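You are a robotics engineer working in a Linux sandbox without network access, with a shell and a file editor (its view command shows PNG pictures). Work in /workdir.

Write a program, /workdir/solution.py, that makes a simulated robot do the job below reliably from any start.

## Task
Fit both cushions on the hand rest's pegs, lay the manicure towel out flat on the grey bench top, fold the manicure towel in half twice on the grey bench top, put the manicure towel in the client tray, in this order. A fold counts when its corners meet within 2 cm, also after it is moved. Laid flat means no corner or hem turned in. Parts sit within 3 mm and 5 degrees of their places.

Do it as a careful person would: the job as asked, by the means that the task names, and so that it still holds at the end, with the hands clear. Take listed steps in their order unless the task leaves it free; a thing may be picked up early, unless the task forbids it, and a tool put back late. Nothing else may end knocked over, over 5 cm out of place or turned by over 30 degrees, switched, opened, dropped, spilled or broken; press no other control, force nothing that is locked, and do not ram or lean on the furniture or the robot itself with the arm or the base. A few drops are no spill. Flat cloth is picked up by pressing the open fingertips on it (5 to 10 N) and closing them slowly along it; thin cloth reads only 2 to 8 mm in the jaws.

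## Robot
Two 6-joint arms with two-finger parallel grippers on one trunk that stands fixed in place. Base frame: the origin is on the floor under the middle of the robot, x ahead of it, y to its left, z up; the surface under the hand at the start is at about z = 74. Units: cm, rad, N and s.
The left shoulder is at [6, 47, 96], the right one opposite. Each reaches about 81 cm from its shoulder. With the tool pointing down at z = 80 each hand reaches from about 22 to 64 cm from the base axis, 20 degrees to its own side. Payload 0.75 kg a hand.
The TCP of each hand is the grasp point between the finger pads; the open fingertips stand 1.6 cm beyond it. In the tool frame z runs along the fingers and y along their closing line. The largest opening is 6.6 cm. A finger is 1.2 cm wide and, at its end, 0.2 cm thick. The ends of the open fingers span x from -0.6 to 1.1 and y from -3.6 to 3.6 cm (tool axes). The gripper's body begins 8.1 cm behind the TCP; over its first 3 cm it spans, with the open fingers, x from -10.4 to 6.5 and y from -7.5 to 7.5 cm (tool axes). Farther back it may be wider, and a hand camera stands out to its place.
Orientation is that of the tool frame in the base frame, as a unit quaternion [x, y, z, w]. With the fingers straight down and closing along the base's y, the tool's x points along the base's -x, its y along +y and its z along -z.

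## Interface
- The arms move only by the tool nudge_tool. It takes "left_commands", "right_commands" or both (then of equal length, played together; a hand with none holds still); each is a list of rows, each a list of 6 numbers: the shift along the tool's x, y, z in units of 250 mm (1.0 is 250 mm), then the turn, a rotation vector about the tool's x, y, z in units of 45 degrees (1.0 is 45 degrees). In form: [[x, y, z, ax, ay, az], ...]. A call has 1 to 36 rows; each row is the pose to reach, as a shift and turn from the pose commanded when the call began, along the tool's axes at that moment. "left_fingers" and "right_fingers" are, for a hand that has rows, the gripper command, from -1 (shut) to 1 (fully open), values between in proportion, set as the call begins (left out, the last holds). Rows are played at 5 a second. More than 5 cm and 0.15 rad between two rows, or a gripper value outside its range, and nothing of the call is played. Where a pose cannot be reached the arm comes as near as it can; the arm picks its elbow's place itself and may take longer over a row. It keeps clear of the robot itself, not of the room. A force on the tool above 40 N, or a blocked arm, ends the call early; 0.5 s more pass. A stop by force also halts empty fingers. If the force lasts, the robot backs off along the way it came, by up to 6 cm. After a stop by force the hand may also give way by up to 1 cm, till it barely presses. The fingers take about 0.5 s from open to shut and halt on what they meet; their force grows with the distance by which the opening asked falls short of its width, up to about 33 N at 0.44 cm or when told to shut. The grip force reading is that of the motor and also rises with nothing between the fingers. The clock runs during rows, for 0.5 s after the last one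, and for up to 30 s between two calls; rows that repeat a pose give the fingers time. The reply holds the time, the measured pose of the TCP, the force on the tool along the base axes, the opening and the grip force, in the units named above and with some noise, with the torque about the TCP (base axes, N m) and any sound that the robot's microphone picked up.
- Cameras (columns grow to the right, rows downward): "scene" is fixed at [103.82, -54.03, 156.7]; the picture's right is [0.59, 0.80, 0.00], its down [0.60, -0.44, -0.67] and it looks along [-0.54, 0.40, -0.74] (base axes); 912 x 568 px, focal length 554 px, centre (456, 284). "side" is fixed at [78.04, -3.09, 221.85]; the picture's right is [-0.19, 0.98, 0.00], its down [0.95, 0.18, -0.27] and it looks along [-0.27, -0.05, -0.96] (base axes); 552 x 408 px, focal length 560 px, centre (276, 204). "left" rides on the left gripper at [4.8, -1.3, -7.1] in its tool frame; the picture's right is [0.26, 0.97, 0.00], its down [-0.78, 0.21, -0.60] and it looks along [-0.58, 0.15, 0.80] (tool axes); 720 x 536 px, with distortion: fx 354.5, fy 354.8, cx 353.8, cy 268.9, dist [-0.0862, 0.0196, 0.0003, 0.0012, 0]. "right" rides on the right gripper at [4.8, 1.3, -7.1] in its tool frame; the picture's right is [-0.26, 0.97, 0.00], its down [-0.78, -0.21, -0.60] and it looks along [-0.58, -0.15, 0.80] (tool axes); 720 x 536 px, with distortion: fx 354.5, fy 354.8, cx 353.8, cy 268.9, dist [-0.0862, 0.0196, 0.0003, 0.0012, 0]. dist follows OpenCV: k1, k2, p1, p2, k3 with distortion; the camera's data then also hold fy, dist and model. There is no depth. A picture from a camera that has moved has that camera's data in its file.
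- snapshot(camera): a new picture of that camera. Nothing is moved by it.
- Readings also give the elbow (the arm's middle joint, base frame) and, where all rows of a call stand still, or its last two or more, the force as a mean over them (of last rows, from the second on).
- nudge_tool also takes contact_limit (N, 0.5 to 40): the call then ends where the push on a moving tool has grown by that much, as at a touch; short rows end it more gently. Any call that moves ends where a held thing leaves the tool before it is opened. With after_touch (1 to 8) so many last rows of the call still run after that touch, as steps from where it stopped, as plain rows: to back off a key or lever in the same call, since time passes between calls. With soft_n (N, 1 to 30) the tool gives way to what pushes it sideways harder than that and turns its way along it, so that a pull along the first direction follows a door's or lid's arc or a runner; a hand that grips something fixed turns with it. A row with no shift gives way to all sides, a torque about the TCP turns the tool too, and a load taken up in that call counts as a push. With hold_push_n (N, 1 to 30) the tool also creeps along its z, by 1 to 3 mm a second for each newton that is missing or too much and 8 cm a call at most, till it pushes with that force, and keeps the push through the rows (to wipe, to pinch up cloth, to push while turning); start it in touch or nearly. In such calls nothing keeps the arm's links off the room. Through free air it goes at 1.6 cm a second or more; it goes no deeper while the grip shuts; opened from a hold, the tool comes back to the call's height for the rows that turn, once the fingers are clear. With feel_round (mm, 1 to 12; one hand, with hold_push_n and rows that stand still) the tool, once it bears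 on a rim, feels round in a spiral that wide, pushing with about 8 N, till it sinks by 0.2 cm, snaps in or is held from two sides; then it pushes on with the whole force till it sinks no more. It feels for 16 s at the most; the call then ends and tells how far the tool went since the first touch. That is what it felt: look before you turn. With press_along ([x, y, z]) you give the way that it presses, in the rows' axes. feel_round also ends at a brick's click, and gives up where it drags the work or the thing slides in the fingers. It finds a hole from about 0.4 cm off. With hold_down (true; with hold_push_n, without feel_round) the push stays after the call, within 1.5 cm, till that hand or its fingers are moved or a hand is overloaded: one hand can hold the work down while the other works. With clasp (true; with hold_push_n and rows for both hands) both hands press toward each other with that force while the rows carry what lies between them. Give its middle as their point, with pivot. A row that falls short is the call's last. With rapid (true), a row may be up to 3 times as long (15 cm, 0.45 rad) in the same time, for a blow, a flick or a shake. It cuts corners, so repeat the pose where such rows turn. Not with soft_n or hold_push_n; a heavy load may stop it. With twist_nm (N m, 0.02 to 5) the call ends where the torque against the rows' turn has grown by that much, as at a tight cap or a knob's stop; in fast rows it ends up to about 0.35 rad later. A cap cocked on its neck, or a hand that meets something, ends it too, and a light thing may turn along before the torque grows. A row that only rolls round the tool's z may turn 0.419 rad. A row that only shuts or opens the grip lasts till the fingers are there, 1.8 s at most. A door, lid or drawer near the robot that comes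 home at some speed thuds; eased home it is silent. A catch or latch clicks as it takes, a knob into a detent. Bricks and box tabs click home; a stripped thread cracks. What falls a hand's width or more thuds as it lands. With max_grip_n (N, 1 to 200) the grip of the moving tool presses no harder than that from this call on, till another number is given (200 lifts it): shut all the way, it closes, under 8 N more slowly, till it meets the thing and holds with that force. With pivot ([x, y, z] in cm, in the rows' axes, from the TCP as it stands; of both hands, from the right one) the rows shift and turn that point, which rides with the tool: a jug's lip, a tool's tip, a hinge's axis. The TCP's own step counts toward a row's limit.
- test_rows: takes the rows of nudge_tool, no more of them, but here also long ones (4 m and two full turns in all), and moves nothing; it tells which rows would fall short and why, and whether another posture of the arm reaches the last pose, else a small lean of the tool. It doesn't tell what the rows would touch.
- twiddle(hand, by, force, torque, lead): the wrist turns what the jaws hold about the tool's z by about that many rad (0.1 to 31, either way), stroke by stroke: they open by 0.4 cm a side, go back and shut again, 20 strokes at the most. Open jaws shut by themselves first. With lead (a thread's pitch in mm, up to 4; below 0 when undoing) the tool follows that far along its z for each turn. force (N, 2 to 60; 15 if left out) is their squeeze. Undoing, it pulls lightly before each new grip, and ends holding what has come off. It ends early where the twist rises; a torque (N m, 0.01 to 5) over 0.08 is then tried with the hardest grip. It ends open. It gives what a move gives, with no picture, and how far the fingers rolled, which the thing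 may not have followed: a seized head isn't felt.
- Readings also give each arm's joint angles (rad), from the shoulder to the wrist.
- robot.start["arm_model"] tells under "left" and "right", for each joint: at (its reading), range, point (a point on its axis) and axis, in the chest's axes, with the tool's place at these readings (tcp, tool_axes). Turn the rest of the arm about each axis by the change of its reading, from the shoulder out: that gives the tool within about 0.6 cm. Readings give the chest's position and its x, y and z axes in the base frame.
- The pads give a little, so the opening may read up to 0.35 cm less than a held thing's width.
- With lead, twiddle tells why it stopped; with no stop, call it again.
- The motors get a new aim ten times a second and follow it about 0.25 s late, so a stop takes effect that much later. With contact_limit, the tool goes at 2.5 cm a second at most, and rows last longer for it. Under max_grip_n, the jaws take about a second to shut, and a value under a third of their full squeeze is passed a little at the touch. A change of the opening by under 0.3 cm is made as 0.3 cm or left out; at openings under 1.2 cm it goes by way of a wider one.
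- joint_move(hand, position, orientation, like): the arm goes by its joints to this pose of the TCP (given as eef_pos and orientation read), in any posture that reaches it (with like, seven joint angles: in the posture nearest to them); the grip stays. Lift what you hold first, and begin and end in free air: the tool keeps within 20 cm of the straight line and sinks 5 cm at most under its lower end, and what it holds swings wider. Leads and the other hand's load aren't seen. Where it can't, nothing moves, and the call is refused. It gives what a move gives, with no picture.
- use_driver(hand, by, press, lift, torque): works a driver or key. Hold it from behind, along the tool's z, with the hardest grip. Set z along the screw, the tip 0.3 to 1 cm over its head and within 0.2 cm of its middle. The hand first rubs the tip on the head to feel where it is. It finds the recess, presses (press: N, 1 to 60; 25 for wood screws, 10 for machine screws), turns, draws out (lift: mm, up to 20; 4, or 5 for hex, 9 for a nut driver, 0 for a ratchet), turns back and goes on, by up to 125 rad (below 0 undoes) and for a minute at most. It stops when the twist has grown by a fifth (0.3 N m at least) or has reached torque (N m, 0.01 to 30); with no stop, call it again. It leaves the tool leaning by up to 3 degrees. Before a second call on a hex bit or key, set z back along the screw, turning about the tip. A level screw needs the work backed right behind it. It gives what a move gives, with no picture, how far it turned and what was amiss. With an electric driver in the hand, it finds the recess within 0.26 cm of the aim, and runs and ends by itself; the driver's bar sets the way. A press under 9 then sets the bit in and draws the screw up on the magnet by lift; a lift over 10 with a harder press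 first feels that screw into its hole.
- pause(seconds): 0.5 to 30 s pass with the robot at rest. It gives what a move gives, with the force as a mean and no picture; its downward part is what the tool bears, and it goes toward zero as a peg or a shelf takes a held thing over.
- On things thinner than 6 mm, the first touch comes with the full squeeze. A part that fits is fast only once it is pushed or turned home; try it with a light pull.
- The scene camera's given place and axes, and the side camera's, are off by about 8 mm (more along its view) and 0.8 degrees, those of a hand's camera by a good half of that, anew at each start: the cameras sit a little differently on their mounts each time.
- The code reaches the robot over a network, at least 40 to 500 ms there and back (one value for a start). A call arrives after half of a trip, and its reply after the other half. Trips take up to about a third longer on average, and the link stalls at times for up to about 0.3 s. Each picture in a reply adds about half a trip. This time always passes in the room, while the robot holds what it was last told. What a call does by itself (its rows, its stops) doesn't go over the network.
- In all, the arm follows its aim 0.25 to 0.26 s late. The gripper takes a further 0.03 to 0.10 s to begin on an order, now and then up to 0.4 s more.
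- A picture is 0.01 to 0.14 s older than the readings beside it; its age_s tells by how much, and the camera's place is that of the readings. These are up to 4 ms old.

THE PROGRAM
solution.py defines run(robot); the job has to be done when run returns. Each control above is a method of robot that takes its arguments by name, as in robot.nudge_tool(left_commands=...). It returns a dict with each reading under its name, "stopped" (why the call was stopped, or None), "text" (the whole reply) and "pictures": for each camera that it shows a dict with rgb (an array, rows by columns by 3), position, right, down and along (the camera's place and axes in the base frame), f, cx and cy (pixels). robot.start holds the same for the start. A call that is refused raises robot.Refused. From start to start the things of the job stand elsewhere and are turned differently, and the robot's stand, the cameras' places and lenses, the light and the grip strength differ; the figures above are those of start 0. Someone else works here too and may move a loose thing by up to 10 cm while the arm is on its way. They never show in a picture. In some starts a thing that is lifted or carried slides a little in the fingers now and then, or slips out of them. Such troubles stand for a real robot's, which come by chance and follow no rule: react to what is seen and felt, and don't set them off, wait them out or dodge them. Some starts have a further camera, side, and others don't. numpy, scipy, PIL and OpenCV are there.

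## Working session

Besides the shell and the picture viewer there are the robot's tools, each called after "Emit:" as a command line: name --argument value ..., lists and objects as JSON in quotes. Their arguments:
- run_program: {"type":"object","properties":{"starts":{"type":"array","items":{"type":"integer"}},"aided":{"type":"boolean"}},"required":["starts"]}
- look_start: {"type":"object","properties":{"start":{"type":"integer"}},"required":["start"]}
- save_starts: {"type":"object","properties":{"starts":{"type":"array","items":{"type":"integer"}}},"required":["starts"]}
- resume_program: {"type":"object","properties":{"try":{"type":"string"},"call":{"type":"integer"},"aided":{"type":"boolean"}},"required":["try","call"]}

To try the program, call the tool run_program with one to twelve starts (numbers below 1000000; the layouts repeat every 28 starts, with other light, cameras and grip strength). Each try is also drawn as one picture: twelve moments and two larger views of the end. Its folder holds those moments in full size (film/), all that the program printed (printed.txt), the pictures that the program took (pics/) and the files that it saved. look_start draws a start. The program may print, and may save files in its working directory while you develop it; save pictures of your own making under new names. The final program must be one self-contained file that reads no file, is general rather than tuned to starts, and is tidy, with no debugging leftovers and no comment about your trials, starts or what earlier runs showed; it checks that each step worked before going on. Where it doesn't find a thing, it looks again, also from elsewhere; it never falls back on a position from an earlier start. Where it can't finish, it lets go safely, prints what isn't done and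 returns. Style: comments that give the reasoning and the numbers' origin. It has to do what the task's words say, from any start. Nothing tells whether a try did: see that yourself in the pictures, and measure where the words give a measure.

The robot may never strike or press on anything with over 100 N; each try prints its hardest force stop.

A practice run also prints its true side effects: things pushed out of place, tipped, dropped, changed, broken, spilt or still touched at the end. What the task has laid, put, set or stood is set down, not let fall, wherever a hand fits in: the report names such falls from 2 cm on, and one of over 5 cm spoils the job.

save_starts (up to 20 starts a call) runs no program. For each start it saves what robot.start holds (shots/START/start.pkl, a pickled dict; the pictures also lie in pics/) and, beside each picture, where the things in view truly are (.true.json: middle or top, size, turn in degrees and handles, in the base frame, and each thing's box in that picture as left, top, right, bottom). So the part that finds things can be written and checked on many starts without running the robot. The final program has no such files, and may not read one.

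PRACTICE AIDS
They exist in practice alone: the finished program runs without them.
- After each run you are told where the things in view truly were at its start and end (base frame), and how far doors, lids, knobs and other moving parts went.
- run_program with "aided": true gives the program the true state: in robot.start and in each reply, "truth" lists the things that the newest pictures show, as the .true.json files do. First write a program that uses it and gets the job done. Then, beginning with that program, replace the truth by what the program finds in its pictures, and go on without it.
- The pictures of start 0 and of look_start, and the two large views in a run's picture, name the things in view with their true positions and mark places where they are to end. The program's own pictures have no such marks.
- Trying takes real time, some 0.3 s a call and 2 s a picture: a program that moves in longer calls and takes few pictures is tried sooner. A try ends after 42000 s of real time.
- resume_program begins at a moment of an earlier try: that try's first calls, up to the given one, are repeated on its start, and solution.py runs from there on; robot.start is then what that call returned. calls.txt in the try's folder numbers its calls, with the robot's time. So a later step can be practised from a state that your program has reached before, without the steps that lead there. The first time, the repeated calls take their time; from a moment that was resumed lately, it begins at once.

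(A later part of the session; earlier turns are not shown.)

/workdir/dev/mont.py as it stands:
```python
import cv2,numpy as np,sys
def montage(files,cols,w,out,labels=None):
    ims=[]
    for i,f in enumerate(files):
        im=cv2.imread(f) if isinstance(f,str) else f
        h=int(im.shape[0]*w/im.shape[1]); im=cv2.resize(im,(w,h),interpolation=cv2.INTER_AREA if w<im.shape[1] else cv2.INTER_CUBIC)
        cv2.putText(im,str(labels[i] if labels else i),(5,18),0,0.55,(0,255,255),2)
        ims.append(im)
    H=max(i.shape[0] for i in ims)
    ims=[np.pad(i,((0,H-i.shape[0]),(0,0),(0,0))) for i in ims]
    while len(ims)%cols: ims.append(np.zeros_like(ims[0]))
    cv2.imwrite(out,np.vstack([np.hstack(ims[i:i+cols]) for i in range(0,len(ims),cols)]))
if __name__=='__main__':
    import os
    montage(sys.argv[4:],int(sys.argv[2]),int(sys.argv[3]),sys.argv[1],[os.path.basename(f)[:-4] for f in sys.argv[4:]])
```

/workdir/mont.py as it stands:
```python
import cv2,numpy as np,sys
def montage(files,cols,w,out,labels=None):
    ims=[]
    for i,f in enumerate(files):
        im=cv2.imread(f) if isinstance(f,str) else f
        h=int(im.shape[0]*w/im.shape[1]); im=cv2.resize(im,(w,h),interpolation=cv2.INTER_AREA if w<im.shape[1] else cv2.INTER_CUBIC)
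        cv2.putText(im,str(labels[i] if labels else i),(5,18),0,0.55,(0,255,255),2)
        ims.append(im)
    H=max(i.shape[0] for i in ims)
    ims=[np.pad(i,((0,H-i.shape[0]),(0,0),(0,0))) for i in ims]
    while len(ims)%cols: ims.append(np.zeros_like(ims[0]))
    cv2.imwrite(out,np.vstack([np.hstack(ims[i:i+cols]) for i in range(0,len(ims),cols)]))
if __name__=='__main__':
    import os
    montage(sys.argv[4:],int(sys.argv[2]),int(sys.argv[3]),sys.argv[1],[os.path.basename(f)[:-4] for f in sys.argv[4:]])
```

```bash
cd /workdir; cat src/75_room.py src/82_sight.py
```

```text
# ---------------------------------------------------------------- the tray and the free space

def rectangle(half, count):
    """Points along the four sides of a rectangle, short of its corners, and their outward normals."""
    normals = np.array([[1.0, 0], [0, 1], [-1, 0], [0, -1]])[:, None]
    along = np.linspace(-0.8, 0.8, count)[:, None] * normals[..., ::-1]
    return (normals + along) * half, normals + 0 * along


def placed(place, points):
    """Points of a thing's own plan, put where it stands."""
    return points @ about_z(place[2])[:2, :2].T + place[:2]


def unplaced(place, points):
    return (points - place[:2]) @ about_z(place[2])[:2, :2]


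def light_at(view, points, height):
    """The log brightness at places over the bench; nan where they are hidden or out of view."""
    heights = np.full(points.shape[:-1] + (1,), BENCH_Z + height)
    pixels, seen = view.pixels(np.concatenate([points, heights], -1))
    light = sample(view.brightness, pixels)
    return np.where(seen & (light > DARK), np.log(light + 1), np.nan)


def spot_tray(view):
    """The place where a rectangle of the tray's size is brighter inside on all sides, or None."""
    low, high = SEARCH_AREA[0] - 20, SEARCH_AREA[1] + 20
    xs, ys = np.arange(low[0], high[0], 0.5), np.arange(low[1], high[1], 0.5)
    light = light_at(view, grid(xs, ys).reshape(len(xs), len(ys), 2), TRAY_RIM / 2)
    middles = grid(*[np.arange(a, b) for a, b in zip(*SEARCH_AREA)])
    rim, outward = rectangle(TRAY_HALF, 7)
    best = (0.3, None)  # the tray's inside is some 40 % brighter than the bench
    for yaw in np.radians(np.arange(0, 180, 6)):
        cells = [2 * (middles[:, None, None] + placed([0, 0, yaw], rim + by * outward) - low) + 0.5
                 for by in (-2.2, 1.5)]
        inside, outside = (light[tuple(np.moveaxis(c.astype(int), -1, 0))] for c in cells)
        sides = np.nan_to_num(np.clip(inside - outside, -0.4, 0.4)).mean(-1)
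        scores = sides.mean(-1) + sides.min(-1)
        if scores.max() > best[0]:
            best = (scores.max(), np.r_[middles[scores.argmax()], yaw])
    return best[1]


def measure_tray(view, place):
    """The tray's place by its rim, seen from over it; None if the rim is not near `place`."""
    rim, outward = (a.reshape(-1, 2) for a in rectangle(TRAY_HALF, 25))
    values = {"tray": np.array(place)}
    for reach in (3.0, 1.2, 0.8):
        steps = np.arange(-reach, reach, 0.1)
        points = placed(values["tray"], rim[:, None] + steps[:, None] * outward[:, None])
        light = light_at(view, points, TRAY_RIM)
        fall = np.nan_to_num(light[:, :-4] - light[:, 4:])
        edge = points[np.arange(len(rim)), fall.argmax(1) + 2][fall.max(1) > 0.15]
        if len(edge) < 35:
            return None

        def misfit(values, scale):
            return box_distance(unplaced(values["tray"], edge), TRAY_HALF)
        robust_fit([(["tray"], misfit)], values, {"tray": (place, PLACE_PRIOR)}, (reach / 2, 0.2))
    log("tray", values["tray"], len(edge), np.percentile(np.abs(misfit(values, 1)), [50, 75]))  # DEBUG
    return values["tray"] if np.median(np.abs(misfit(values, 1))) < 0.4 else None


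def find_tray(rig, expected=None):
    """Spot the tray, unless its place is roughly known, and measure it from the right hand."""
    for place in chain([expected], map(spot_tray, views_from_anywhere(rig))):
        if place is None:
            continue
        middle = at_height(place, 0)
        heading = bearing(rig, "right", middle)
        rig.rise(["right"], 14)
        poses = (rig.gaze("right", middle + np.r_[ahead * direction(heading), 0], heading, lean, 40)
                 for ahead, lean in ((8, -0.25), (8, -0.1), (4, 0.05), (0, 0.2)))
        pose = max(poses, key=lambda pose: min(rig.arms["right"].ease(pose), 0.5) - (pose.p[0] < 22))
        rig.travel({"right": pose}, grips={"right": MAX_OPENING})
        close = rig.look("right")
        for guess in (spot_tray(close), place):
            measured = None if guess is None else measure_tray(close, guess)
            if measured is not None:
                return measured
    raise Failed("the tray is not to be seen")


def find_bench_edge(rig):
    """x of the bench's near edge: where the floor, or the robot, gives way to plain grey."""
    xs, ys = np.arange(8, 50, 0.25), np.arange(-30, 31, 2)
    for view in views_from_anywhere(rig):
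        pixels, seen = view.pixels(grid(xs, ys, [BENCH_Z]))
        red, blue, light = (sample(a, pixels) for a in (view.red, view.blue, view.brightness))
        grey = seen & (np.abs(red) < 0.06) & (np.abs(blue) < 0.09) & (light > DARK)
        grey &= light > 0.65 * np.median(light[grey]) if grey.any() else False
        grey, seen = (a.reshape(len(xs), len(ys)) for a in (grey, seen))
        step = np.where(grey, 1, -1.0 * seen).mean(1)
        rise = np.correlate(step, np.repeat([-1, 1], 12) / 24, "valid")
        if rise.max() > 0.35:
            return xs[rise.argmax() + 12]
    raise Failed("the bench's edge is not to be seen")


class Room:
    """Where on the bench the towel is worked on, and where the tray is and belongs."""

    def __init__(self, rig):
        self.edge = find_bench_edge(rig)
        self.rest = placed(rig.values["rest"], grid([-1, 1], [-1, 1]) * REST_HALF).min(0)
        rest_x, rest_y = self.rest  # its near right corner
        # The spread towel lies lengthwise near the edge, with room for a finger between it
        # and the rest.  Nearer to the robot than x = 25.5 the hands cannot work.
        self.sheet = np.array([max(self.edge + 2.5, 25.5), min(rest_y - TOWEL_LONG / 2 - 4.5, -4)])
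        # The towel is trailed along the lane between the edge and the rest.  The bench goes on
        # for 39 cm from the rest's right end.
        self.lane = max((self.edge + rest_x) / 2, self.edge + 6, 28)
        self.lane_end = min(rest_y + 35, 45)
        # The tray stands clear of the towel, turned the way that the folded towel arrives.
        self.tray_aside = np.array([max(self.edge + 18, 49), self.sheet[1] - 41, np.radians(-65)])
        self.tray_home = self.tray = None


def tray_change(tray, goal):
    return np.r_[goal[:2] - tray[:2], wrap(goal[2] - tray[2], np.pi)]


def locate_tray(rig, room, expected=None):
    """Measure the tray.  Where somebody else has shifted it, its home shifts with it."""
    tray = find_tray(rig, expected)
    if room.tray_home is None:
        room.tray_home = tray
    elif room.tray is not None and norm(tray[:2] - room.tray[:2]) > 2:
        room.tray_home = room.tray_home + tray_change(room.tray, tray)
    room.tray = tray


def twist_in_jaws(change, yaw, point):
    """The torque about a point of the tray that sliding it takes, per unit of friction."""
    floor = grid(np.linspace(-0.85, 0.85, 7), np.linspace(-0.8, 0.8, 5)) * TRAY_HALF
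    slip = unit(change[:2] @ about_z(yaw)[:2, :2] + change[2] * floor[:, ::-1] * [-1, 1])
    lever = floor - point
    return abs((lever[:, 0] * slip[:, 1] - lever[:, 1] * slip[:, 0]).mean())


def tray_route(rig, tray, goal, cloth):
    """The right hand's poses that slide the tray to a goal, holding it by a wall.

    The jaws pass on little torque, so the grip is chosen where a plain pull does most of the
    turning.  It keeps off `cloth`, the outline of a towel in the tray's own plan.
    """
    arm, options = rig.arms["right"], []
    change = tray_change(tray, goal)
    places = tray + np.linspace(0, 1, 9)[:, None] * change
    for rim, outward in zip(*(a.reshape(-1, 2) for a in rectangle(TRAY_HALF, 5))):
        twist = np.mean([twist_in_jaws(change, place[2], rim) for place in places[::4]])
        ahead = placed([0, 0, places[4, 2]], rim) @ unit(change[:2])
        gap = norm(cloth - (rim - 1.5 * outward)).min(initial=2.0)
        for turn in (-np.pi / 2, np.pi / 2):
            grip = tip_pose(np.r_[rim - 0.3 * outward, TRAY_FLOOR + 0.7],
                            tool_axes(angle_of(outward) + turn))
            route = [flat_pose(place) @ grip for place in places]
            rolls = [arm.joints(pose)[5] for pose in route]
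            ease = min(min(arm.ease(pose), arm.ease(pose.shifted(6 * UP)), (pose.p[0] - 24) / 4)
                       for pose in route)
            score = min(ease, 0.5) - 0.08 * twist + 0.01 * ahead + gap - 0.03 * np.abs(rolls).max()
            options.append((score - 9 * (ease < 0 or np.abs(np.diff(rolls)).max() > 1), route))
    score, route = max(options, key=lambda option: option[0])
    log("  route", score, change)  # DEBUG
    if score < -5:
        raise Failed("the tray is out of reach")
    return route


def slide_tray(rig, room, goal, cloth, wary):
    """Take the tray by a wall and slide it over the bench; False if it only seemed to be gone.

    Before the fingers come down, the scene camera shows whether somebody has moved it.  The
    arm hides much of it by then, so that may be a false alarm.
    """
    route = tray_route(rig, room.tray, goal, cloth)
    rig.rise(["right"], 10)
    rig.travel({"right": route[0].shifted(6 * UP)}, grips={"right": 2.8}, max_grip_n=33)
    rig.settle("right", route[0].shifted(2 * UP), 0.25)
    before, spotted = room.tray, spot_tray(rig.look("scene")) if wary else None
    log("  spotted", spotted)  # DEBUG
    if spotted is not None and 3.5 < norm(spotted[:2] - before[:2]) < 12:
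        locate_tray(rig, room, spotted)
        return norm(room.tray[:2] - before[:2]) > 2
    rig.move("right", route[0], speed=1.0)
    rig.grip("right", 0)
    log("  wall", rig.arms["right"].opening)  # DEBUG
    if rig.arms["right"].opening > 0.05:
        room.tray = None
        rig.move("right", *route[1:], speed=1.5)
        log("  slid", rig.pose("right").p - route[-1].p, np.degrees(rotvec(rig.pose("right").R @ route[-1].R.T)), rig.arms["right"].opening)  # DEBUG
    rig.grip("right", 2.6)
    locate_tray(rig, room, goal if room.tray is None else None)
    return True


def move_tray(rig, room, goal, within, cloth=np.zeros((0, 2))):
    """Slide the tray until it is within some cm and 10 degrees of what `goal()` gives."""
    locate_tray(rig, room, room.tray)
    wary = True
    for _ in range(10):
        off = tray_change(room.tray, goal())
        if norm(off[:2]) < within and abs(off[2]) < np.radians(10):
            return
        wary = slide_tray(rig, room, goal(), cloth, wary)
    raise Failed("the tray does not slide to where it should")


# ---------------------------------------------------------------- seeing the towel

Patch = namedtuple("Patch", "place half flaw")  # a rectangle of cloth and how far its edge strays
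Tip = namedtuple("Tip", "place outward")        # a corner of the cloth and the way that it points
FREE_RAY = unit(np.array([0, -0.42, 1]))    # the middle of the band that the fingers leave free


def view_pose(rig, hand, xy, heading, distance, lean=0.0):
    """The tool pose that shows a place on the bench clear of the fingers."""
    at = rig.arms[hand].mount.apply(distance * FREE_RAY)
    return reach_pose(rig, hand, at_height(xy, 0), tool_axes(heading, lean), at)


def look_down(rig, spots, distance, lean=0.0):
    """Each hand's view of its spot, given as place and heading."""
    rig.rise(list(spots), 11)
    rig.travel({hand: view_pose(rig, hand, *spot, distance, lean) for hand, spot in spots.items()},
               grips={hand: MAX_OPENING for hand in spots})
    return {hand: rig.look(hand) for hand in spots}


def towel_edge(view, height=0.2):
    """The towel's outline in a view as places on the bench, but for where something hides it."""
    tint = cv2.GaussianBlur(view.rgb @ np.float32(TINTS["towel"]), (0, 0), 0.7)
    rest = cv2.dilate(view.mask("brass") * (view.blue < -0.45) | view.mask("cushion"), np.ones((9, 9)))
    edge = [np.zeros((0, 2))]
    for contour in view.contours("towel"):
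        points, outward = snap_to_edge(contour, tint)
        # A contact shadow is dark only for some pixels, a finger for many.
        true = np.max([sample(view.brightness, points + k * outward) for k in (5, 12)], 0) > DARK
        true &= sample(view.fingers | rest, points + 3 * outward) == 0
        true &= ((contour > 4) & (contour < view.size - 5)).all(1)
        if true.sum() > 20:
            edge.append(view.on_plane(points[true], height))
    edge = np.concatenate(edge)
    return edge[((edge > SEARCH_AREA[0] - 5) & (edge < SEARCH_AREA[1] + 5)).all(1)]


def towel_spots(view, margin):
    """Places on a 1 cm grid that are covered by the towel, up to `margin` inside its outline."""
    xs, ys = (np.arange(low, high) for low, high in zip(*SEARCH_AREA))
    pixels, seen = view.pixels(grid(xs, ys, [BENCH_Z + 1]))
    covered = seen & (sample(view.mask("towel"), pixels) > 0)
    depth = distance_transform_edt(covered.reshape(len(xs), len(ys))).ravel()
    return grid(xs, ys)[depth >= np.clip(depth.max(), 2, margin)]


def gap_under(view, xy):
    """The height of the lowest point of a towel that hangs over a place, seen from the side.

    Each ray counts where it passes the plumb line.  The picture ends 26 cm over the bench.
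    """
    rays = view.rays(max(view.contours("towel"), key=len, default=np.zeros((0, 2))))
    reach = rays[:, :2] @ (xy - view.pose.p[:2]) / norm(rays[:, :2]) ** 2
    points = view.pose.p + reach[:, None] * rays
    return np.min(points[norm(points[:, :2] - xy) < 15, 2] - BENCH_Z, initial=26)


def find_tip(points, near, within):
    """The tip of an outline near a roughly known one; it points along the middle of its flanks."""
    points = points[norm(points - near.place) < within + 4.5]
    close = points[norm(points - near.place) < within]
    if len(close) < 20:
        raise Failed("the towel's tip is not where it should be")
    place = close[np.argmax(close @ direction(near.outward))]
    flanks = points[np.abs(norm(points - place) - 3.5) < 1.0] - place
    if len(flanks) < 2:
        return Tip(place, near.outward)
    turns = wrap(np.arctan2(-flanks[:, 1], -flanks[:, 0]) - near.outward)
    return Tip(place, near.outward + (turns.min() + turns.max()) / 2)


def fit_patch(points, place, half, spread=1.0, scales=(4, 2, 0.7, 0.25)):
    """The rectangle that an outline follows, from a guess of its place and half sizes."""
    points = points[box_distance(unplaced(place, points), half) < 10]
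    if len(points) < 100:
        raise Failed("the towel is not where it was laid")
    values = {"place": np.array(place, float), "half": np.array(half, float)}

    def misfit(values, scale):
        return box_distance(unplaced(values["place"], points), values["half"])
    robust_fit([(["place", "half"], misfit)], values,
               {"place": (values["place"], PLACE_PRIOR), "half": (values["half"], spread)}, scales)
    # Ten edge points are under 1 cm of outline; fewer may be specks.
    flaw = np.sort(np.abs(misfit(values, 1)))[-10]
    log("  patch", values["place"][:2], "%.1f" % np.degrees(values["place"][2]), 2 * values["half"], len(points), np.percentile(misfit(values, 1), [0.5, 5, 50, 95, 99.5]), "flaw %.2f" % flaw)  # DEBUG
    return Patch(values["place"], values["half"], flaw)


def survey_patch(rig, place, half, distance, height):
    """A rectangle of cloth seen from over both of its ends, and each hand's part of its outline.

    The cameras sit 15 degrees round on the hands; the lean puts them right over the edges.
    """
    spots = {hand: (placed(place, np.array([0, side(hand) * (half[1] - 2)])),
                    place[2] - side(hand) * np.radians(105)) for hand in HANDS}
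    views = look_down(rig, spots, distance, lean=-0.12)
    edges = {hand: towel_edge(view, height) for hand, view in views.items()}
    # Seen at a slant from the other end, raised edges would be misplaced.
    edges = {hand: edge[side(hand) * unplaced(place, edge)[:, 1] > -4] for hand, edge in edges.items()}
    return fit_patch(np.concatenate(list(edges.values())), place, half), edges


def refit_patch(patch, points, scales=(0.7, 0.25)):
    """A patch moved onto a part of its outline, as one hand has seen it."""
    return fit_patch(points, patch.place, patch.half, spread=0.03, scales=scales)


def corner_of(patch, x, y, inset=0.0):
    """A patch's corner by the signs of its x and y, or a point that far inside it."""
    return placed(patch.place, (patch.half - inset / np.sqrt(2)) * [x, y])


def find_flaps(rig, view):
    """Up to two tips of the cloth that lies beyond the hands, the right one first.

    A tip is the outermost point for a wide fan of directions; each comes with their middle.
    """
    middle = (rig.tips("left") + rig.tips("right"))[:2] / 2
    points = np.r_[towel_edge(view) - middle, [[0, 0]]]
    points = points[norm(points) < 36]
    angles = np.radians(np.arange(-75, 76, 3))
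    outermost = points[np.argmax(points @ direction(angles), 0)]
    tips = []
    for fan in sorted(norm(outermost[:, None] - outermost) < 1.2, key=sum, reverse=True):
        tip = outermost[fan].mean(0)
        if fan.sum() >= 4 and tip[0] > 9 and all(norm(middle + tip - t.place) > 6 for t in tips):
            tips.append(Tip(middle + tip, angles[fan].mean()))
    log("  flaps", view.camera, [(t.place - middle, int(np.degrees(t.outward))) for t in tips])  # DEBUG
    return sorted(tips[:2], key=lambda tip: tip.place[1])


def hem_contrast(view, start, way):
    """How clearly a thin line shows on the towel for 10 cm from a place on, about along a way.

    The line is the side of a hem that lies on other cloth.
    """
    light = np.log(view.rgb.mean(-1) + 6)
    cloth = cv2.morphologyEx(view.mask("towel"), cv2.MORPH_CLOSE, np.ones((5, 5), np.uint8))
    along, across = np.linspace(1, 11, 72)[:, None], np.arange(-2, 2, 0.06)
    best = 0.0
    for skew in np.arange(-0.25, 0.26, 0.02):
        offsets = (across + skew * along)[..., None]
        points = start + along[..., None] * way + offsets * way[::-1] * [1, -1]
        pixels = view.pixels(np.dstack([points, np.full(offsets.shape, BENCH_Z + 0.3)]))[0]
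        strips = sample(light, pixels).reshape(6, -1, len(across)).mean(1)
        lines = gaussian_filter1d(strips, 7, axis=1) - gaussian_filter1d(strips, 1, axis=1)
        on_cloth = sample(cloth, pixels).reshape(6, -1, len(across)).all(1)
        lines *= gaussian_filter1d(on_cloth * 1.0, 7, axis=1) > 0.98
        best = max(best, np.abs(np.median(lines, 0))[18:-18].max())
    return best


def upper_flap(view, tips):
    """The side of the flap that lies on top: from the notch between the tips its hem runs on."""
    right, left = tips["right"].place, tips["left"].place
    middle, to_left, gap = (left + right) / 2, unit(left - right), norm(left - right)
    edge = np.r_[towel_edge(view), [middle]]
    between = edge[(norm(edge - middle) < 0.6 * gap) & (np.abs((edge - middle) @ to_left) < 0.4 * gap)]
    notch = between[np.argmin(between @ (to_left[::-1] * [1, -1]))]
    ring = edge[np.abs(norm(edge - notch) - 3) < 1] - notch
    scores = {}
    for hand, tip in tips.items():
        flank = ring[side(hand) * ring @ to_left > 0]
        way = -unit(flank.mean(0) if len(flank) else tip.place - notch)
        # A hem that faces away from the camera hardly shows even if it is on top.
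        facing = side(hand) * way[::-1] * [-1, 1] @ unit(view.pose.p[:2] - notch)
        scores[hand] = hem_contrast(view, notch, way) - 0.012 * np.clip(3 * facing, 0, 1)
        log("  hem", hand, notch - middle, "%.0f %.3f %.2f" % (np.degrees(angle_of(way)), hem_contrast(view, notch, way), facing))  # DEBUG
    return max(scores, key=scores.get)
```

```bash
cd /workdir; cat src/80_cloth.py dev/f.py dev/g.py dev/h.py
```

```text
# ---------------------------------------------------------------- handling cloth

PRESS = 8.0             # N on the open fingertips; the task gives 5 to 10
CLOTH_IN_JAWS = 0.08    # shut on nothing the jaws read about 0, on a pinch of one layer 0.15 to 0.25


def reach_pose(rig, hand, point, wanted=None, at=TIP):
    """The tool's point `at` put at a place, as near to the wanted turn as the arm holds with ease.

    Where the arm needs more reach, the tool leans away from its shoulder.
    """
    arm, outward = rig.arms[hand], bearing(rig, hand, point)
    wanted = tool_axes(outward) if wanted is None else wanted
    turns = [about_z(outward) @ about_y(-tilt) @ about_z(-outward) @ wanted
             for tilt in np.radians(np.arange(0, 90, 3))]
    poses = [Pose(point - axes @ at, axes) for axes in turns]
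    return next((pose for pose in poses if arm.ease(pose) > 0.6), max(poses, key=arm.ease))


def level_pose(rig, hand, xy, heading, opening, lean=0.0, period=2 * np.pi, stiffness=1.5):
    """Fingertips on the bench with the closing line level, as near as may be to a heading and lean.

    With a period of pi the opposite heading does as well.
    """
    arm, outward = rig.arms[hand], bearing(rig, hand, xy)
    best = (-np.inf, None)
    for turn in wrap(heading - outward + np.radians(np.arange(0, 360, 5))):
        off = abs(wrap(outward + turn - heading, period))
        for slant in np.radians(np.arange(-20, 46, 5)):     # at 57 the body would touch
            score = -stiffness * off - abs(slant - lean) - 0.1 * abs(turn)
            if score < best[0]:
                continue
            pose = tip_pose(at_height(xy, 0), tool_axes(outward + turn, slant))
            ease = min(arm.ease(pose), arm.ease(pose.shifted(4 * UP)))
            score -= 2 * max(0.6 - ease, 0) + 9 * (ease < 0)
            if score > best[0]:
                score -= 1.5 * max(0.7 - clearance(pose, opening, [rest_obstacle(rig)]), 0)
                best = max(best, (score, pose), key=lambda option: option[0])
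    if arm.ease(best[1]) < 0 or clearance(best[1], opening, [rest_obstacle(rig)]) < -0.5:
        raise Failed("the towel is out of reach")
    return best[1]


def bear(rig, hand, point, roll=0.0, force=PRESS, rows=2):
    """Push the fingertips down at a point and roll them about it; the roll and height reached."""
    axes, out = rig.pose(hand).R, unit(point - rig.arms[hand].shoulder)
    # The arm is softest about its shoulder: pushed that way round, the fingers do not slide.
    way = unit(np.cross(np.cross(UP, out), out))
    shift = (point - rig.tips(hand)) * [1, 1, 0]
    turn = roll * unit(np.cross(axes[:, 1], UP))
    row = np.r_[shift @ axes / 25, turn @ axes / (np.pi / 4)].tolist()
    rig.send({hand + "_commands": [row] * rows}, None,
             {"hold_push_n": force, "press_along": (way @ axes).tolist(), "pivot": TIP.tolist()})
    return np.arcsin(rig.pose(hand).R[2, 1]), rig.tips(hand)[2]


def rock(rig, hand, point, roll):
    """The roll at which both fingertips touch, and the one at which the hand is left.

    Rocked to either side, the hand rises by that side's fingertip; the two heights tell.
    """
    first_roll, first_height = bear(rig, hand, point, 0.035 - roll)
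    roll, height = bear(rig, hand, point, -0.04 - first_roll)
    level = (first_roll + roll) / 2 + (height - first_height) / (rig.arms[hand].opening + 0.7)
    return np.clip(level, -0.04, 0.035), roll


def press(rig, hand, pose, within=0.12):
    """Come down on the cloth where a pose puts the open fingertips, and bear on both alike."""
    point = pose.apply(TIP)
    rig.settle(hand, pose.shifted(1.6 * UP), within)
    rig.move(hand, pose.shifted(0.4 * UP), speed=0.4)
    level, roll = rock(rig, hand, point, bear(rig, hand, point, rows=6)[0])
    if abs(level) > 0.02:   # more than the calibration mostly leaves: the hand may have slid
        again, roll = rock(rig, hand, point, roll)
        log("  rocked %.1f %.1f" % tuple(np.degrees([level, again])))  # DEBUG
        level = min(level, again, key=abs)
    for _ in range(4):
        if abs(level - roll) < within / 24:
            break
        roll, _ = bear(rig, hand, point, level - roll)
    log("  press", hand, rig.tips(hand) - point, "level %.1f roll %.1f" % tuple(np.degrees([level, roll])), "head %.0f lean %.0f" % (np.degrees(angle_of(pose.R[:, 1])) - 90, np.degrees(np.arccos(-pose.R[2, 2]))))  # DEBUG


def relieve(rig, hand):
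    """Take back the push on the bench."""
    bear(rig, hand, rig.tips(hand), force=1, rows=7)


def hover(rig, hand, gap):
    """From bearing on the cloth to a small gap over it; the shoulder's friction takes some tries."""
    raised = rig.pose(hand).shifted(gap * UP)
    relieve(rig, hand)
    for _ in range(7):
        if rig.pose(hand).p[2] > raised.p[2] - 0.12:
            break
        rig.move(hand, raised, speed=0.5)
    log("  hover %.2f" % (rig.pose(hand).p[2] - raised.p[2] + gap))  # DEBUG


def shut(rig, hands):
    """Close slowly along the cloth, which rises between the fingers, then squeeze."""
    rig.hold(hands, 5, {hand: 0 for hand in hands}, max_grip_n=12)
    rig.hold(hands, 1, {hand: 0 for hand in hands}, max_grip_n=33)
    log("  shut", hands, [rig.arms[hand].opening for hand in hands])  # DEBUG


def holds(rig, hands):
    return all(rig.arms[hand].opening > CLOTH_IN_JAWS for hand in hands)


def check_hold(rig, hands):
    if not holds(rig, hands):
        raise Failed("the towel has slipped out of the fingers")


def pinch(rig, hand, xy, heading, opening, **options):
    """Pinch the cloth at a place, in a ridge along a heading; whether the jaws hold it."""
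    pose = level_pose(rig, hand, xy, heading, opening, **options)
    rig.rise([hand], 10)
    rig.travel({hand: pose.shifted(5 * UP - 6 * pose.R[:, 2])}, grips={hand: opening}, max_grip_n=33)
    press(rig, hand, pose, within=0.3)
    shut(rig, [hand])
    relieve(rig, hand)
    return holds(rig, [hand])


def unpinch(rig, hands, opening, stroke=0.0):
    """Undo pinches the way they were made: the fingers open on the bench and spread the ridge.

    Meanwhile they may stroke toward the robot, still pressing.
    """
    for hand in hands:
        bear(rig, hand, rig.tips(hand), force=5, rows=6)
    shifts = np.outer(np.minimum(np.arange(1, 8) / 6, 1), [-stroke, 0, 0])
    rig.send({hand + "_commands": np.c_[shifts @ rig.pose(hand).R / 25, 0 * shifts].tolist()
              for hand in hands}, {hand: opening for hand in hands}, {})
    rig.follow({hand: [rig.pose(hand).shifted(4 * UP)] for hand in hands}, speed=1.0)


def release(rig, hands):
    """Open only a little, since the fingers would take the cloth along, and draw them out."""
    rig.hold(hands, 3, {hand: 2.5 for hand in hands})
    rig.follow({hand: [rig.pose(hand).shifted(-4 * rig.pose(hand).R[:, 2])] for hand in hands}, speed=1.5)


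def carry(rig, stations, speed):
    """Both hands in step through stations, each a pose for either hand."""
    rig.follow({hand: [station[hand] for station in stations] for hand in HANDS}, speed=speed)


def span(rig):
    return norm(rig.tips("left") - rig.tips("right"))


def stretch(rig):
    """Draw the hands apart until the cloth between them holds them back, then ease it again.

    The arms give way by about 1 cm for 5 N, and that shows in their readings.
    """
    def part(by):
        way = unit(rig.tips("left") - rig.tips("right"))
        carry(rig, [{hand: rig.pose(hand).shifted(side(hand) * by / 2 * way) for hand in HANDS}], 0.5)
    missing = 0.0
    for _ in range(10):
        wanted = span(rig) + 1.8
        part(1.8)
        check_hold(rig, HANDS)
        missing = max(missing + wanted - span(rig) - 0.15, 0)   # friction takes a little each time
        log("  stretch %.2f %.2f" % (span(rig), missing), rig.arms["left"].force, rig.arms["right"].force, [rig.arms[h].opening for h in HANDS])  # DEBUG
        if missing > 0.7 or span(rig) > 41.5:   # along its diagonal the weave would go on giving
            break
    part(-missing)
    log("  eased %.2f" % span(rig))  # DEBUG


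def shake(rig):
    """Two quick swings, which throw open what has only caught on other cloth."""
    rig.play({hand: [rig.pose(hand).shifted([swing, 0, 0]) for swing in [3, 3, -3, -3] * 2 + [0] * 3]
              for hand in HANDS}, rapid=True)


def lay(rig, station, length, ramp, speed=2.5, over=1.0, end=0.6):
    """Lay down cloth that hangs by `length` from both hands, hem first.

    station(distance, height) gives the hands' poses that far before their end.  The hem
    touches during a shallow ramp and is drawn along, so that it cannot turn under.  Then the
    hands come down as fast as they advance, and the cloth unrolls without sliding.
    """
    knee = length - 2.5
    carry(rig, [station(knee + ramp, length + 5)], 2)
    rig.hold(HANDS, 3)
    check_hold(rig, HANDS)
    carry(rig, [station(knee + ramp, length + over)], 1)
    tw(rig, "  lay start")  # DEBUG
    carry(rig, [station(knee + ramp / 2, (length + over + knee) / 2), station(knee, knee),
                station((knee + 1) / 2, (knee + 1.5) / 2), station(1, 1.5)], speed)
    carry(rig, [station(0, end)], 1)
    tw(rig, "  laid")  # DEBUG
    check_hold(rig, HANDS)


def part_hands(rig):
    """Up and apart, from where the hands stand back to back."""
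    rig.follow({hand: [rig.pose(hand).shifted([0, 9 * side(hand), 9])] for hand in HANDS}, speed=2)


def let_go(rig, room):
    """Set down whatever cloth is held, and clear the bench of both hands."""
    keeper = [hand for hand in HANDS if CLOTH_IN_JAWS < rig.arms[hand].opening < 2
              and rig.tips(hand)[2] > BENCH_Z + 3][:1]
    free = [hand for hand in HANDS if hand not in keeper]
    rig.hold(free, 3, {hand: max(rig.arms[hand].opening, 3.0) for hand in free})
    if span(rig) < 25:
        rig.rise(HANDS, 5)
        part_hands(rig)
    rig.park(free)
    for hand in keeper:
        spot = (room.lane, -2)
        rig.rise([hand], 12)
        rig.travel({hand: reach_pose(rig, hand, at_height(spot, 12))})
        rig.move(hand, reach_pose(rig, hand, at_height(spot, 1.5)), speed=1.5)
        release(rig, [hand])
        rig.park([hand])


# dev wrapper for the whole job
def dist(c): return np.array([norm(c[i]-c[j]) for i,j in ((0,3),(1,2),(0,1),(3,2),(0,2),(1,3))])
def tw(rig,tag='',cam='scene'):
    rig.look(cam); t=things(rig,'manicure towel'); y=things(rig,'client tray')
    head='%s n%d t%.0f w%.0f jaws %.2f %.2f'%(tag,rig.robot.n,rig.robot.__dict__.get('t',0),time.time()-_T0,*[rig.arms[h].opening for h in HANDS])
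    if t and 'own_corners' in t[0]:
        c=np.array(t[0]['own_corners']); c2=c-[0,0,74]
        head+=' | '+' '.join('(%.1f %.1f %.1f)'%tuple(p) for p in c2)+' open %s top %.1f'%(t[0]['lies_open'],t[0]['top_z']-74)
        if dist(c).min()<6: head+=' D '+' '.join('%.2f'%d for d in dist(c))
    if y and tag in('tray aside','end'): head+=' tray '+str({k:v for k,v in y[0].items() if k in('centre','middle','turn','yaw','yaw_deg','turn_deg')})
    log(head)
OVER=[0,0]
class Abort(Exception): pass
def start_over(rig,room,trouble):
    log('OVER',trouble); tw(rig,'over'); OVER[0]+=1
    if OVER[0]>OVER[1]: raise Abort()
def reroom(d):
    r=Room.__new__(Room); r.__dict__.update(d); return r
_run=run
@guarded
def run(robot): _run(Counter(robot))
_ss=survey_sheet; _NS=[0]; LIMIT=[1000]
def survey_sheet(rig,place,**k):
    r=_ss(rig,place,**k); _NS[0]+=1
    if rig.robot.__dict__.get('t',0)>LIMIT[0]-200 and r[2]!=[]: raise Abort()
    return r
_fp=fit_patch; _LAST=[0]
def fit_patch(*a,**k): _LAST[0]=_fp(*a,**k); return _LAST[0]
def lenient(f):
    def g(*a):
        try: return f(*a)
        except Failed as e:
            log('IGNORED',e)
            if _LAST[0].flaw>4: raise
            return _LAST[0]
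    return g
survey_strip=lenient(survey_strip); survey_packet=lenient(survey_packet)
def start_over(rig,room,trouble):
    log('OVER',trouble); tw(rig,'over')
    if rig.robot.__dict__.get('t',0)>LIMIT[0]-520: raise Abort()
# after dev/f.py: corner checks only logged; an early finish goes on to test starting over from the tray
LIMIT[0]=1080
def now(rig): return rig.robot.__dict__.get('t',0)
def check_corners(packet,limit): log('check %.2f %.1f'%(packet.flaw,limit))
_pit=put_in_tray; _FORCED=[0]
def put_in_tray(rig,room,packet):
    p=_pit(rig,room,packet)
    if now(rig)<760: _FORCED[0]=1; raise Failed('forced')
    return p
def start_over(rig,room,trouble):
    log('OVER',trouble); tw(rig,'over')
    if now(rig)>520: _FORCED[0]=1
    if now(rig)>800: raise Abort()
_tle=take_long_edge
def take_long_edge(rig,room):
    _tle(rig,room)
    if _FORCED[0]: tw(rig,'tray aside'); raise Abort()
_dip=dip
def dip(rig,*a):
    if now(rig)>1000: raise Abort()
    return _dip(rig,*a)
# dev harness
import pickle,time,base64,traceback
np.set_printoptions(precision=2,suppress=True,linewidth=200)
_TIMES=open('times.txt','w')
class Counter:
    def __init__(s,robot,n=0,start=None):
        s.r=robot; s.n=n; s.start=start or robot.start; s.Refused=robot.Refused; s.last=robot.start; s.truth={}; s.log=[]
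    def __getattr__(s,k):
        f=getattr(s.r,k)
        def g(**a):
            s.n+=1; w=time.time(); r=f(**a); s.last=r; s.t=r.get('time',s.__dict__.get('t',0)); print(s.n,k,'%.1f %.1f'%(s.t,time.time()-w),file=_TIMES,flush=True)
            if r.get('stopped') and not a.get('feel_round'): print(f'   [{s.n}] STOP',r['stopped'])
            for key in r:
                if 'out of reach' in key: print(f'   [{s.n}]',key)
            for l in r['text'].splitlines():
                if 'sound' in l or 'heard' in l: print(f'   [{s.n}]',l)
            for t in r.get('truth',[]) or []: s.truth[t['name'] if 'name' in t else str(t)[:20]]=t
            return r
        return g
_look=Rig.look
LOOKS=[]
def _look2(self,camera):
    v=_look(self,camera)
    LOOKS.append(dict(n=self.robot.n,camera=camera,pose=tuple(v.pose),given=tuple(v.given),grey=v.grey,truth=self.robot.last.get('truth'),hands={h:tuple(self.pose(h)) for h in HANDS},opening={h:self.arms[h].opening for h in HANDS}))
    pickle.dump(LOOKS,open('looks.pkl','wb'))
    return v
Rig.look=_look2
def checkpoint(rig,name,**extra):
    n=rig.robot.n
    st=dict(n=n,values=rig.values,greys=rig.greys,fixed=rig.fixed_cameras,extra=extra,
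      more={k:v for k,v in rig.__dict__.items() if k not in ('robot','arms','fixed_cameras','priors','sightings','greys','values','first_views')},
      arms={h:{k:(('P',)+tuple(v) if isinstance(v,Pose) else v) for k,v in a.__dict__.items()} for h,a in rig.arms.items()})
    pickle.dump(st,open(f'cp_{name}.pkl','wb')); name.isdigit() or log(f'== checkpoint {name} call {n}')
def restore(robot,blob):
    st=pickle.loads(base64.b64decode(blob)); rig=Rig.__new__(Rig)
    rig.robot=Counter(robot,st['n']); rig.values=st['values']; rig.greys=st['greys']; rig.fixed_cameras=st['fixed']; rig.priors={}; rig.sightings=[]; rig.arms={}
    rig.__dict__.update(st['more'])
    for h,d in st['arms'].items():
        a=Arm.__new__(Arm); a.__dict__.update({k:(Pose(*v[1:]) if isinstance(v,tuple) and len(v) and isinstance(v[0],str) else v) for k,v in d.items()}); rig.arms[h]=a
    for h,a in rig.arms.items(): a.errors=rig.values[h+' joints']
    return rig,st['extra']
def show_cal(rig):
    for k,v in rig.values.items(): log(k,np.degrees(v) if 'joints' in k else (np.r_[v[:3],np.degrees(v[3:])] if len(v)==6 else np.r_[v[:2],np.degrees(v[2])]))
    log('res',np.array([np.median(abs(f(rig.values,1))) for _,f in rig.sightings]))
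_LOG=open('log.txt','w')
def log(*a): print(*a,file=_LOG,flush=True)
def things(rig,name): return [t for t in (rig.robot.last.get('truth') or []) if t['name']==name]

def guarded(f):
    def g(robot):
        try: f(robot)
        except Exception as e: log(traceback.format_exc()); print('EXC',repr(e))
    return g
def tw(rig,tag='',cam='scene'):
    v=rig.look(cam); t=things(rig,'manicure towel')
    if t: log(tag,'n',rig.robot.n,'corners',t[0]['own_corners'],'open',t[0]['lies_open'],'top',t[0]['top_z'],'jaws',[rig.arms[h].opening for h in HANDS],'tips',rig.tips('left'),rig.tips('right'))
    checkpoint(rig,str(rig.robot.n))
    return np.array(t[0]['own_corners']) if t else None
import copy
def probe(rig,paths):
    arms=copy.deepcopy(rig.arms)
    call={h+'_commands':rig.rows(h,p) for h,p in paths.items()}
    rig.arms=arms
    r=rig.robot.r.test_rows(**call); return r['text'] if isinstance(r,dict) else r
_T0=time.time()
def clock(rig,tag=''): log('clock',tag,'wall %.0f sim %.0f n %d'%(time.time()-_T0,getattr(rig.robot,'__dict__').get('t',0),rig.robot.n))
```

```bash
cd /workdir; grep -n -E "^tray|route|spotted|wall|slid|tray aside|^end|OVER" runs/089_start62/log.txt | cut -c1-220; echo; grep -n -E "dip|tip |OVER|heap|hang" runs/089_start83/log.txt | cut -c1-230 | head -50
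```

```text
25:tray [ 39.77 -13.13   1.06] 91 [0.09 0.1 ]
26:  route 2.216774905991458 [  9.23 -31.87   0.95]
27:  spotted [ 41.   -13.     1.05]
28:  wall 0.26
29:  slid [-0.41  0.63 -0.44] [ 0.99  1.05 -0.77] 0.27
30:tray [ 48.38 -44.11   1.98] 88 [0.1 0.1]
31:tray aside n161 t291 w1138 jaws 0.49 6.57 | (45.7 26.0 0.4) (30.9 8.8 0.7) (38.8 4.0 1.6) (37.7 11.9 0.8) open 0.24 top 6.7 tray {'centre': [49.0, -43.5, 75.1], 'yaw': 24.0}
156:tray [ 48.4  -44.09   1.98] 85 [0.1  0.11]
164:tray [ 48.39 -44.12   1.98] 85 [0.1  0.11]
168:tray [ 48.39 -44.09   1.98] 85 [0.1  0.11]
169:  route 2.0340552267231993 [-8.62 30.95 -0.92]
170:  spotted [ 51.   -44.     1.99]
171:  wall 0.26
172:  slid [ 0.19 -1.18 -0.41] [-1.4   0.05  0.14] 0.27
173:tray [ 40.02 -14.73   1.06] 95 [0.11 0.14]
174:  route 2.2064462978909 [-0.25  1.6  -0.01]
175:  spotted None
176:  wall 0.26
177:  slid [ 0.05 -0.35 -0.25] [-0.32  0.   -0.11] 0.27
178:tray [ 39.99 -13.33   1.04] 96 [0.11 0.14]
179:end n527 t983 w4705 jaws 6.60 6.55 | (51.7 -7.7 0.5) (52.0 -8.4 0.7) (52.4 -7.8 0.6) (51.7 -6.8 0.5) open 0.27 top 2.5 D 0.90 0.73 0.79 1.22 0.71 1.64 tray {'centre': [40.2, -13.0, 75.1], 'yaw': -30.0}

14:heap right [ 46. -24.]
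18:heap left [35.  3.]
21:hang 21.8 n140 t244 w849 jaws 0.65 6.59 | (37.4 -7.7 17.9) (29.7 -2.7 11.6) (29.0 -10.5 28.7) (31.4 -17.2 24.4) open 0.12 top 36.6
22:dipped n143 t249 w890 jaws 0.64 6.59 | (38.8 10.3 0.1) (30.1 12.4 0.1) (28.1 14.6 7.8) (28.1 7.9 3.2) open 0.13 top 16.0 D 11.40 8.25 8.95 8.13 13.87 5.82
23:dip 0 [29.47  7.63] 21.8
34: tip left [36.54 13.16] -88
37:hang 21.7 n189 t345 w1700 jaws 0.47 6.56 | (30.3 -4.4 34.1) (31.3 -5.4 32.4) (34.4 -7.2 14.5) (36.1 -4.3 24.7) open 0.12 top 40.2 D 11.05 18.26 2.21 10.74 20.22 9.14
38:dipped n192 t351 w1733 jaws 0.46 6.56 | (29.8 21.0 12.6) (30.5 21.2 10.2) (33.1 2.8 1.4) (29.5 21.5 0.6) open 0.14 top 16.4 D 12.01 20.56 2.51 19.06 21.62 9.66
39:dip 1 [29.15 -3.45] 21.7
40:OVER the towel's tip is not where it should be
42:heap left [32. 27.]
45:hang 20.2 n221 t412 w2087 jaws 0.43 6.56 | (33.1 1.0 29.3) (29.0 -2.9 28.2) (30.0 -9.8 12.1) (36.5 -9.5 22.2) open 0.12 top 36.7 D 13.12 17.54 5.76 12.01 20.54 11.65
46:dipped n224 t418 w2133 jaws 0.43 6.56 | (32.5 26.1 11.7) (27.8 22.7 9.8) (28.4 8.4 0.7) (34.3 18.1 0.1) open 0.16 top 16.1
47:dip 0 [21.53  0.48] 20.2
50:OVER the towel's tip is not where it should be
52:heap left [32. 29.]
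56:hang 22.5 n260 t491 w2659 jaws 0.58 6.56 | (34.3 0.4 32.4) (31.4 -1.6 28.3) (36.0 -11.6 10.8) (36.5 -10.0 26.3) open 0.13 top 35.6 D 12.26 20.67 5.41 15.59 24.77 10.03
57:dipped n263 t496 w2700 jaws 0.58 6.56 | (34.4 24.7 15.7) (30.6 24.9 12.7) (35.7 7.2 1.0) (35.7 15.5 5.0) open 0.18 top 17.8 D 14.17 21.82 4.85 9.21 22.89 13.18
58:dip 0 [22.13  2.97] 22.5
61:OVER the towel's tip is not where it should be
63:heap left [25. 23.]
66:hang 33.6 n299 t566 w3179 jaws 0.19 6.56 | (33.6 -14.0 26.4) (27.0 -0.8 9.7) (27.4 -13.5 17.5) (28.9 -11.1 39.4) open 0.13 top 45.8
67:dipped n302 t572 w3215 jaws 0.19 6.56 | (33.3 14.4 6.1) (22.8 6.0 0.1) (36.4 14.2 0.1) (30.2 13.9 18.6) open 0.14 top 26.5
68:dip 0 [25.26  3.25] 33.6
71:OVER the towel's tip is not where it should be
73:heap left [24. 30.]
77:hang 21.1 n337 t639 w3544 jaws 0.34 6.56 | (34.4 -17.4 19.1) (31.7 -3.6 14.3) (23.8 -11.5 22.8) (32.8 -11.5 12.0) open 0.11 top 34.2
78:dipped n340 t644 w3583 jaws 0.34 6.56 | (29.9 5.3 0.1) (30.2 20.6 0.1) (24.1 15.3 2.2) (39.8 9.3 1.6) open 0.17 top 14.0
79:dip 0 [29.64  3.11] 21.1
82:OVER the towel's tip is not where it should be
```

```bash
cd /workdir; cat dev/ld.py dev/dp.py; ls runs/089_start62 | head -30; cat runs/089_start62/printed.txt | tail -20 | cut -c1-400
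```

```text
import sys,pickle,glob,json,os,time
for _f in sorted(glob.glob('/workdir/src/[1-9]*.py')): exec(compile(open(_f).read(),_f,'exec'))
np.set_printoptions(precision=2,suppress=True,linewidth=200)
from mont import montage
def load(f):
    p=json.load(open(f[:-4]+'.json')); p['rgb']=cv2.imread(f)[...,::-1].copy(); return p
def start(s): return pickle.load(open(f'/workdir/shots/{s}/start.pkl','rb'))
def truth(s):
    T=[]
    for f in glob.glob(f'/workdir/shots/{s}/pics/*.true.json'):
        for t in json.load(open(f))['things']:
            t.pop('box',None)
            if t not in T: T.append(t)
    return T
def bgr(v,g=1): return np.clip(v.rgb*g,0,255).astype(np.uint8)[...,::-1].copy()
def dots(im,u,c,r=1):
    for x in np.atleast_2d(u): 
        if np.all(abs(x)<1e4): cv2.circle(im,tuple(np.round(x).astype(int)),r,c,-1)

def load_run(run,cp='cal'):
    st=pickle.load(open(f'{run}/cp_{cp}.pkl' if cp else (glob.glob(f'{run}/cp_*.pkl')+[f for f in glob.glob('/workdir/runs/*_'+run.split('_')[-1]+'/cp_cush.pkl')][-1:])[0],'rb')); rig=Rig.__new__(Rig)
    rig.values=st['values']; rig.greys=st['greys']; rig.fixed_cameras=st['fixed']; rig.priors={}; rig.sightings=[]; rig.arms={}
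    rig.__dict__.update(st['more'])
    for h,d in st['arms'].items():
        a=Arm.__new__(Arm); a.__dict__.update({k:(Pose(*v[1:]) if isinstance(v,tuple) and len(v) and isinstance(v[0],str) else v) for k,v in d.items()}); rig.arms[h]=a
    for h,a in rig.arms.items(): a.errors=rig.values[h+' joints']
    L=pickle.load(open(f'{run}/looks.pkl','rb'))
    fs=sorted((f for f in glob.glob(f'{run}/pics/*.png') if '/000_' not in f),key=lambda f:int(os.path.basename(f).split('_')[0]))
    for l,f in zip(L,fs[-len(L):]): l['file']=f
    return rig,L
def log(*a): pass
def draw(im,view,shape,pose,c):
    for part in shape:
        h=cv2.convexHull((lambda l:(l[:,:2]/np.maximum(l[:,2:],.5)))((view.pose.inverse()@pose).apply(part)).astype(np.float32))[:,0]
        h=np.concatenate([np.linspace(a,b,12) for a,b in zip(h,np.roll(h,-1,0))])
        u=view.distort(h)*view.focal+view.centre
        cv2.polylines(im,[np.round(u*8).astype(np.int32)],True,c,1,cv2.LINE_AA,3)

def vw(l):
    v=View(l['camera'],load(l['file']),l['grey']); v.pose=Pose(*l['pose'])
    if l['camera'] in HANDS: v.mark_fingers(Pose(*l['hands'][l['camera']]),l['opening'][l['camera']])
    return v
def lift(p,h): return np.c_[p,np.full(len(p),74+h)]
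def show(ims,cols,W=1500,f='/workdir/v/a.png'):
    w=W//cols; h=w*ims[0].shape[0]//ims[0].shape[1]; o=[cv2.resize(i,(w,h),interpolation=cv2.INTER_AREA) for i in ims]; o+=[o[0]*0]*(-len(o)%cols)
    cv2.imwrite(f,np.vstack([np.hstack(o[i:i+cols]) for i in range(0,len(o),cols)]))
# whole pictures with the towel mask's outlines: RUN:call:cam
exec(open('/workdir/dev/ld.py').read())
ims=[]; C={}
for a in sys.argv[2:]:
    run,n,cam=a.split(':')[:3]
    if run not in C: C[run]=load_run('/workdir/runs/'+run,'cush')[1]
    l=[l for l in C[run] if l['camera']==cam and l['n']<=int(n)][-1]
    v=vw(l); im=cv2.imread(l['file'])
    for c in v.contours('towel'): cv2.polylines(im,[c.astype(np.int32)],True,(0,255,0),1)
    im=cv2.resize(im,(720,536)); cv2.putText(im,a,(4,26),0,.9,(0,255,255),2); ims.append(im)
show(ims,int(sys.argv[1]),1800)
calls.txt
cp_M.pkl
cp_cush.pkl
cp_diag.pkl
cp_flat.pkl
cp_packet.pkl
cp_rough0.pkl
cp_rough1.pkl
cp_rough2.pkl
cp_rough3.pkl
cp_strip.pkl
film
film.png
log.txt
looks.pkl
pics
printed.txt
solution.py
times.txt
```

```bash
cd /workdir; ls runs/089_start62/pics | head -8; python3 - <<'E'
import cv2,glob
fs=['runs/089_start62/pics/000_scene.png']+sorted(glob.glob('runs/089_start62/film/*'))[-1:]
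print(fs)
ims=[cv2.resize(cv2.imread(f),(800,500)) for f in fs]
import numpy as np
cv2.imwrite('v/a.png',np.hstack(ims))
E
head -24 runs/089_start62/log.txt | cut -c1-200
```

```text
000_left.json
000_left.png
000_right.json
000_right.png
000_scene.json
000_scene.png
000_side.json
000_side.png
['runs/089_start62/pics/000_scene.png', 'runs/089_start62/film/11_984s.png']
rest offsets [np.float64(0.0859517510553089), np.float64(-0.028532075771431763)]
  over [-0.02  0.    1.62] down [ 0.13 -0.06  0.04] then [ 0.13 -0.06  0.04] 56 [ 0.5 -0.1  3.1]
in grip [ 0.08 -0.1  -0.09] pecks 1
track [ 0.04 -0.02 -0.  ] [np.float64(0.009959521352759102), np.float64(-0.0011343383518411763)]
seat 1 [-0.14 -0.04  0.01] [ 0.11 -0.47 -0.5 ] 0.40811309158401726
seat -1 [0. 0. 0.] [0. 0. 0.] inf
rest offsets [np.float64(0.03581540577985978), np.float64(-0.031780711371764046)]
  over [ 0.04 -0.05  1.62] down [ 0.01  0.04 -0.15] then [ 0.01  0.04 -0.15] 85 [ 3.1 -0.1  7.9]
in grip [ 0.03  0.04 -0.13] pecks 1
track [ 0.04  0.01 -0.  ] [np.float64(0.012322733429214885), np.float64(0.01137555077923902)]
seat 1 [-0.11 -0.06  0.  ] [ 0.08 -0.54 -0.42] 0.45550728605728213
seat -1 [-0.1  -0.17  0.03] [ 0.31 -1.16 -0.56] 0.40753352115920305
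== checkpoint cush call 96
heap right [ 53. -16.]
  press right [-0.11  0.01  0.56] level -0.4 roll -0.5 head 34 lean 5
  shut ['right'] [0.69]
fetched n119 t208 w530 jaws 6.60 6.55 | (43.4 9.1 0.1) (34.6 -2.6 0.1) (36.6 -3.7 0.5) (46.9 10.5 2.7) open 0.2 top 7.3 D 4.58 2.32 14.64 17.68 14.50 18.16
heap left [43.  9.]
  rocked -1.3 -0.7
  press left [-0.02 -0.    0.65] level -0.7 roll -0.8 head -48 lean 0
  shut ['left'] [0.75]
hang 15.5 n142 t250 w825 jaws 0.49 6.55 | (46.0 -3.2 26.8) (34.1 -3.7 12.8) (38.0 0.4 15.9) (40.9 -13.8 26.8) open 0.12 top 36.6
dipped n145 t256 w873 jaws 0.49 6.55 | (45.1 22.6 1.6) (30.7 6.0 0.5) (37.9 0.6 3.6) (37.6 8.4 1.4) open 0.21 top 10.7
dip 0 [31.48  4.81] 15.5
```

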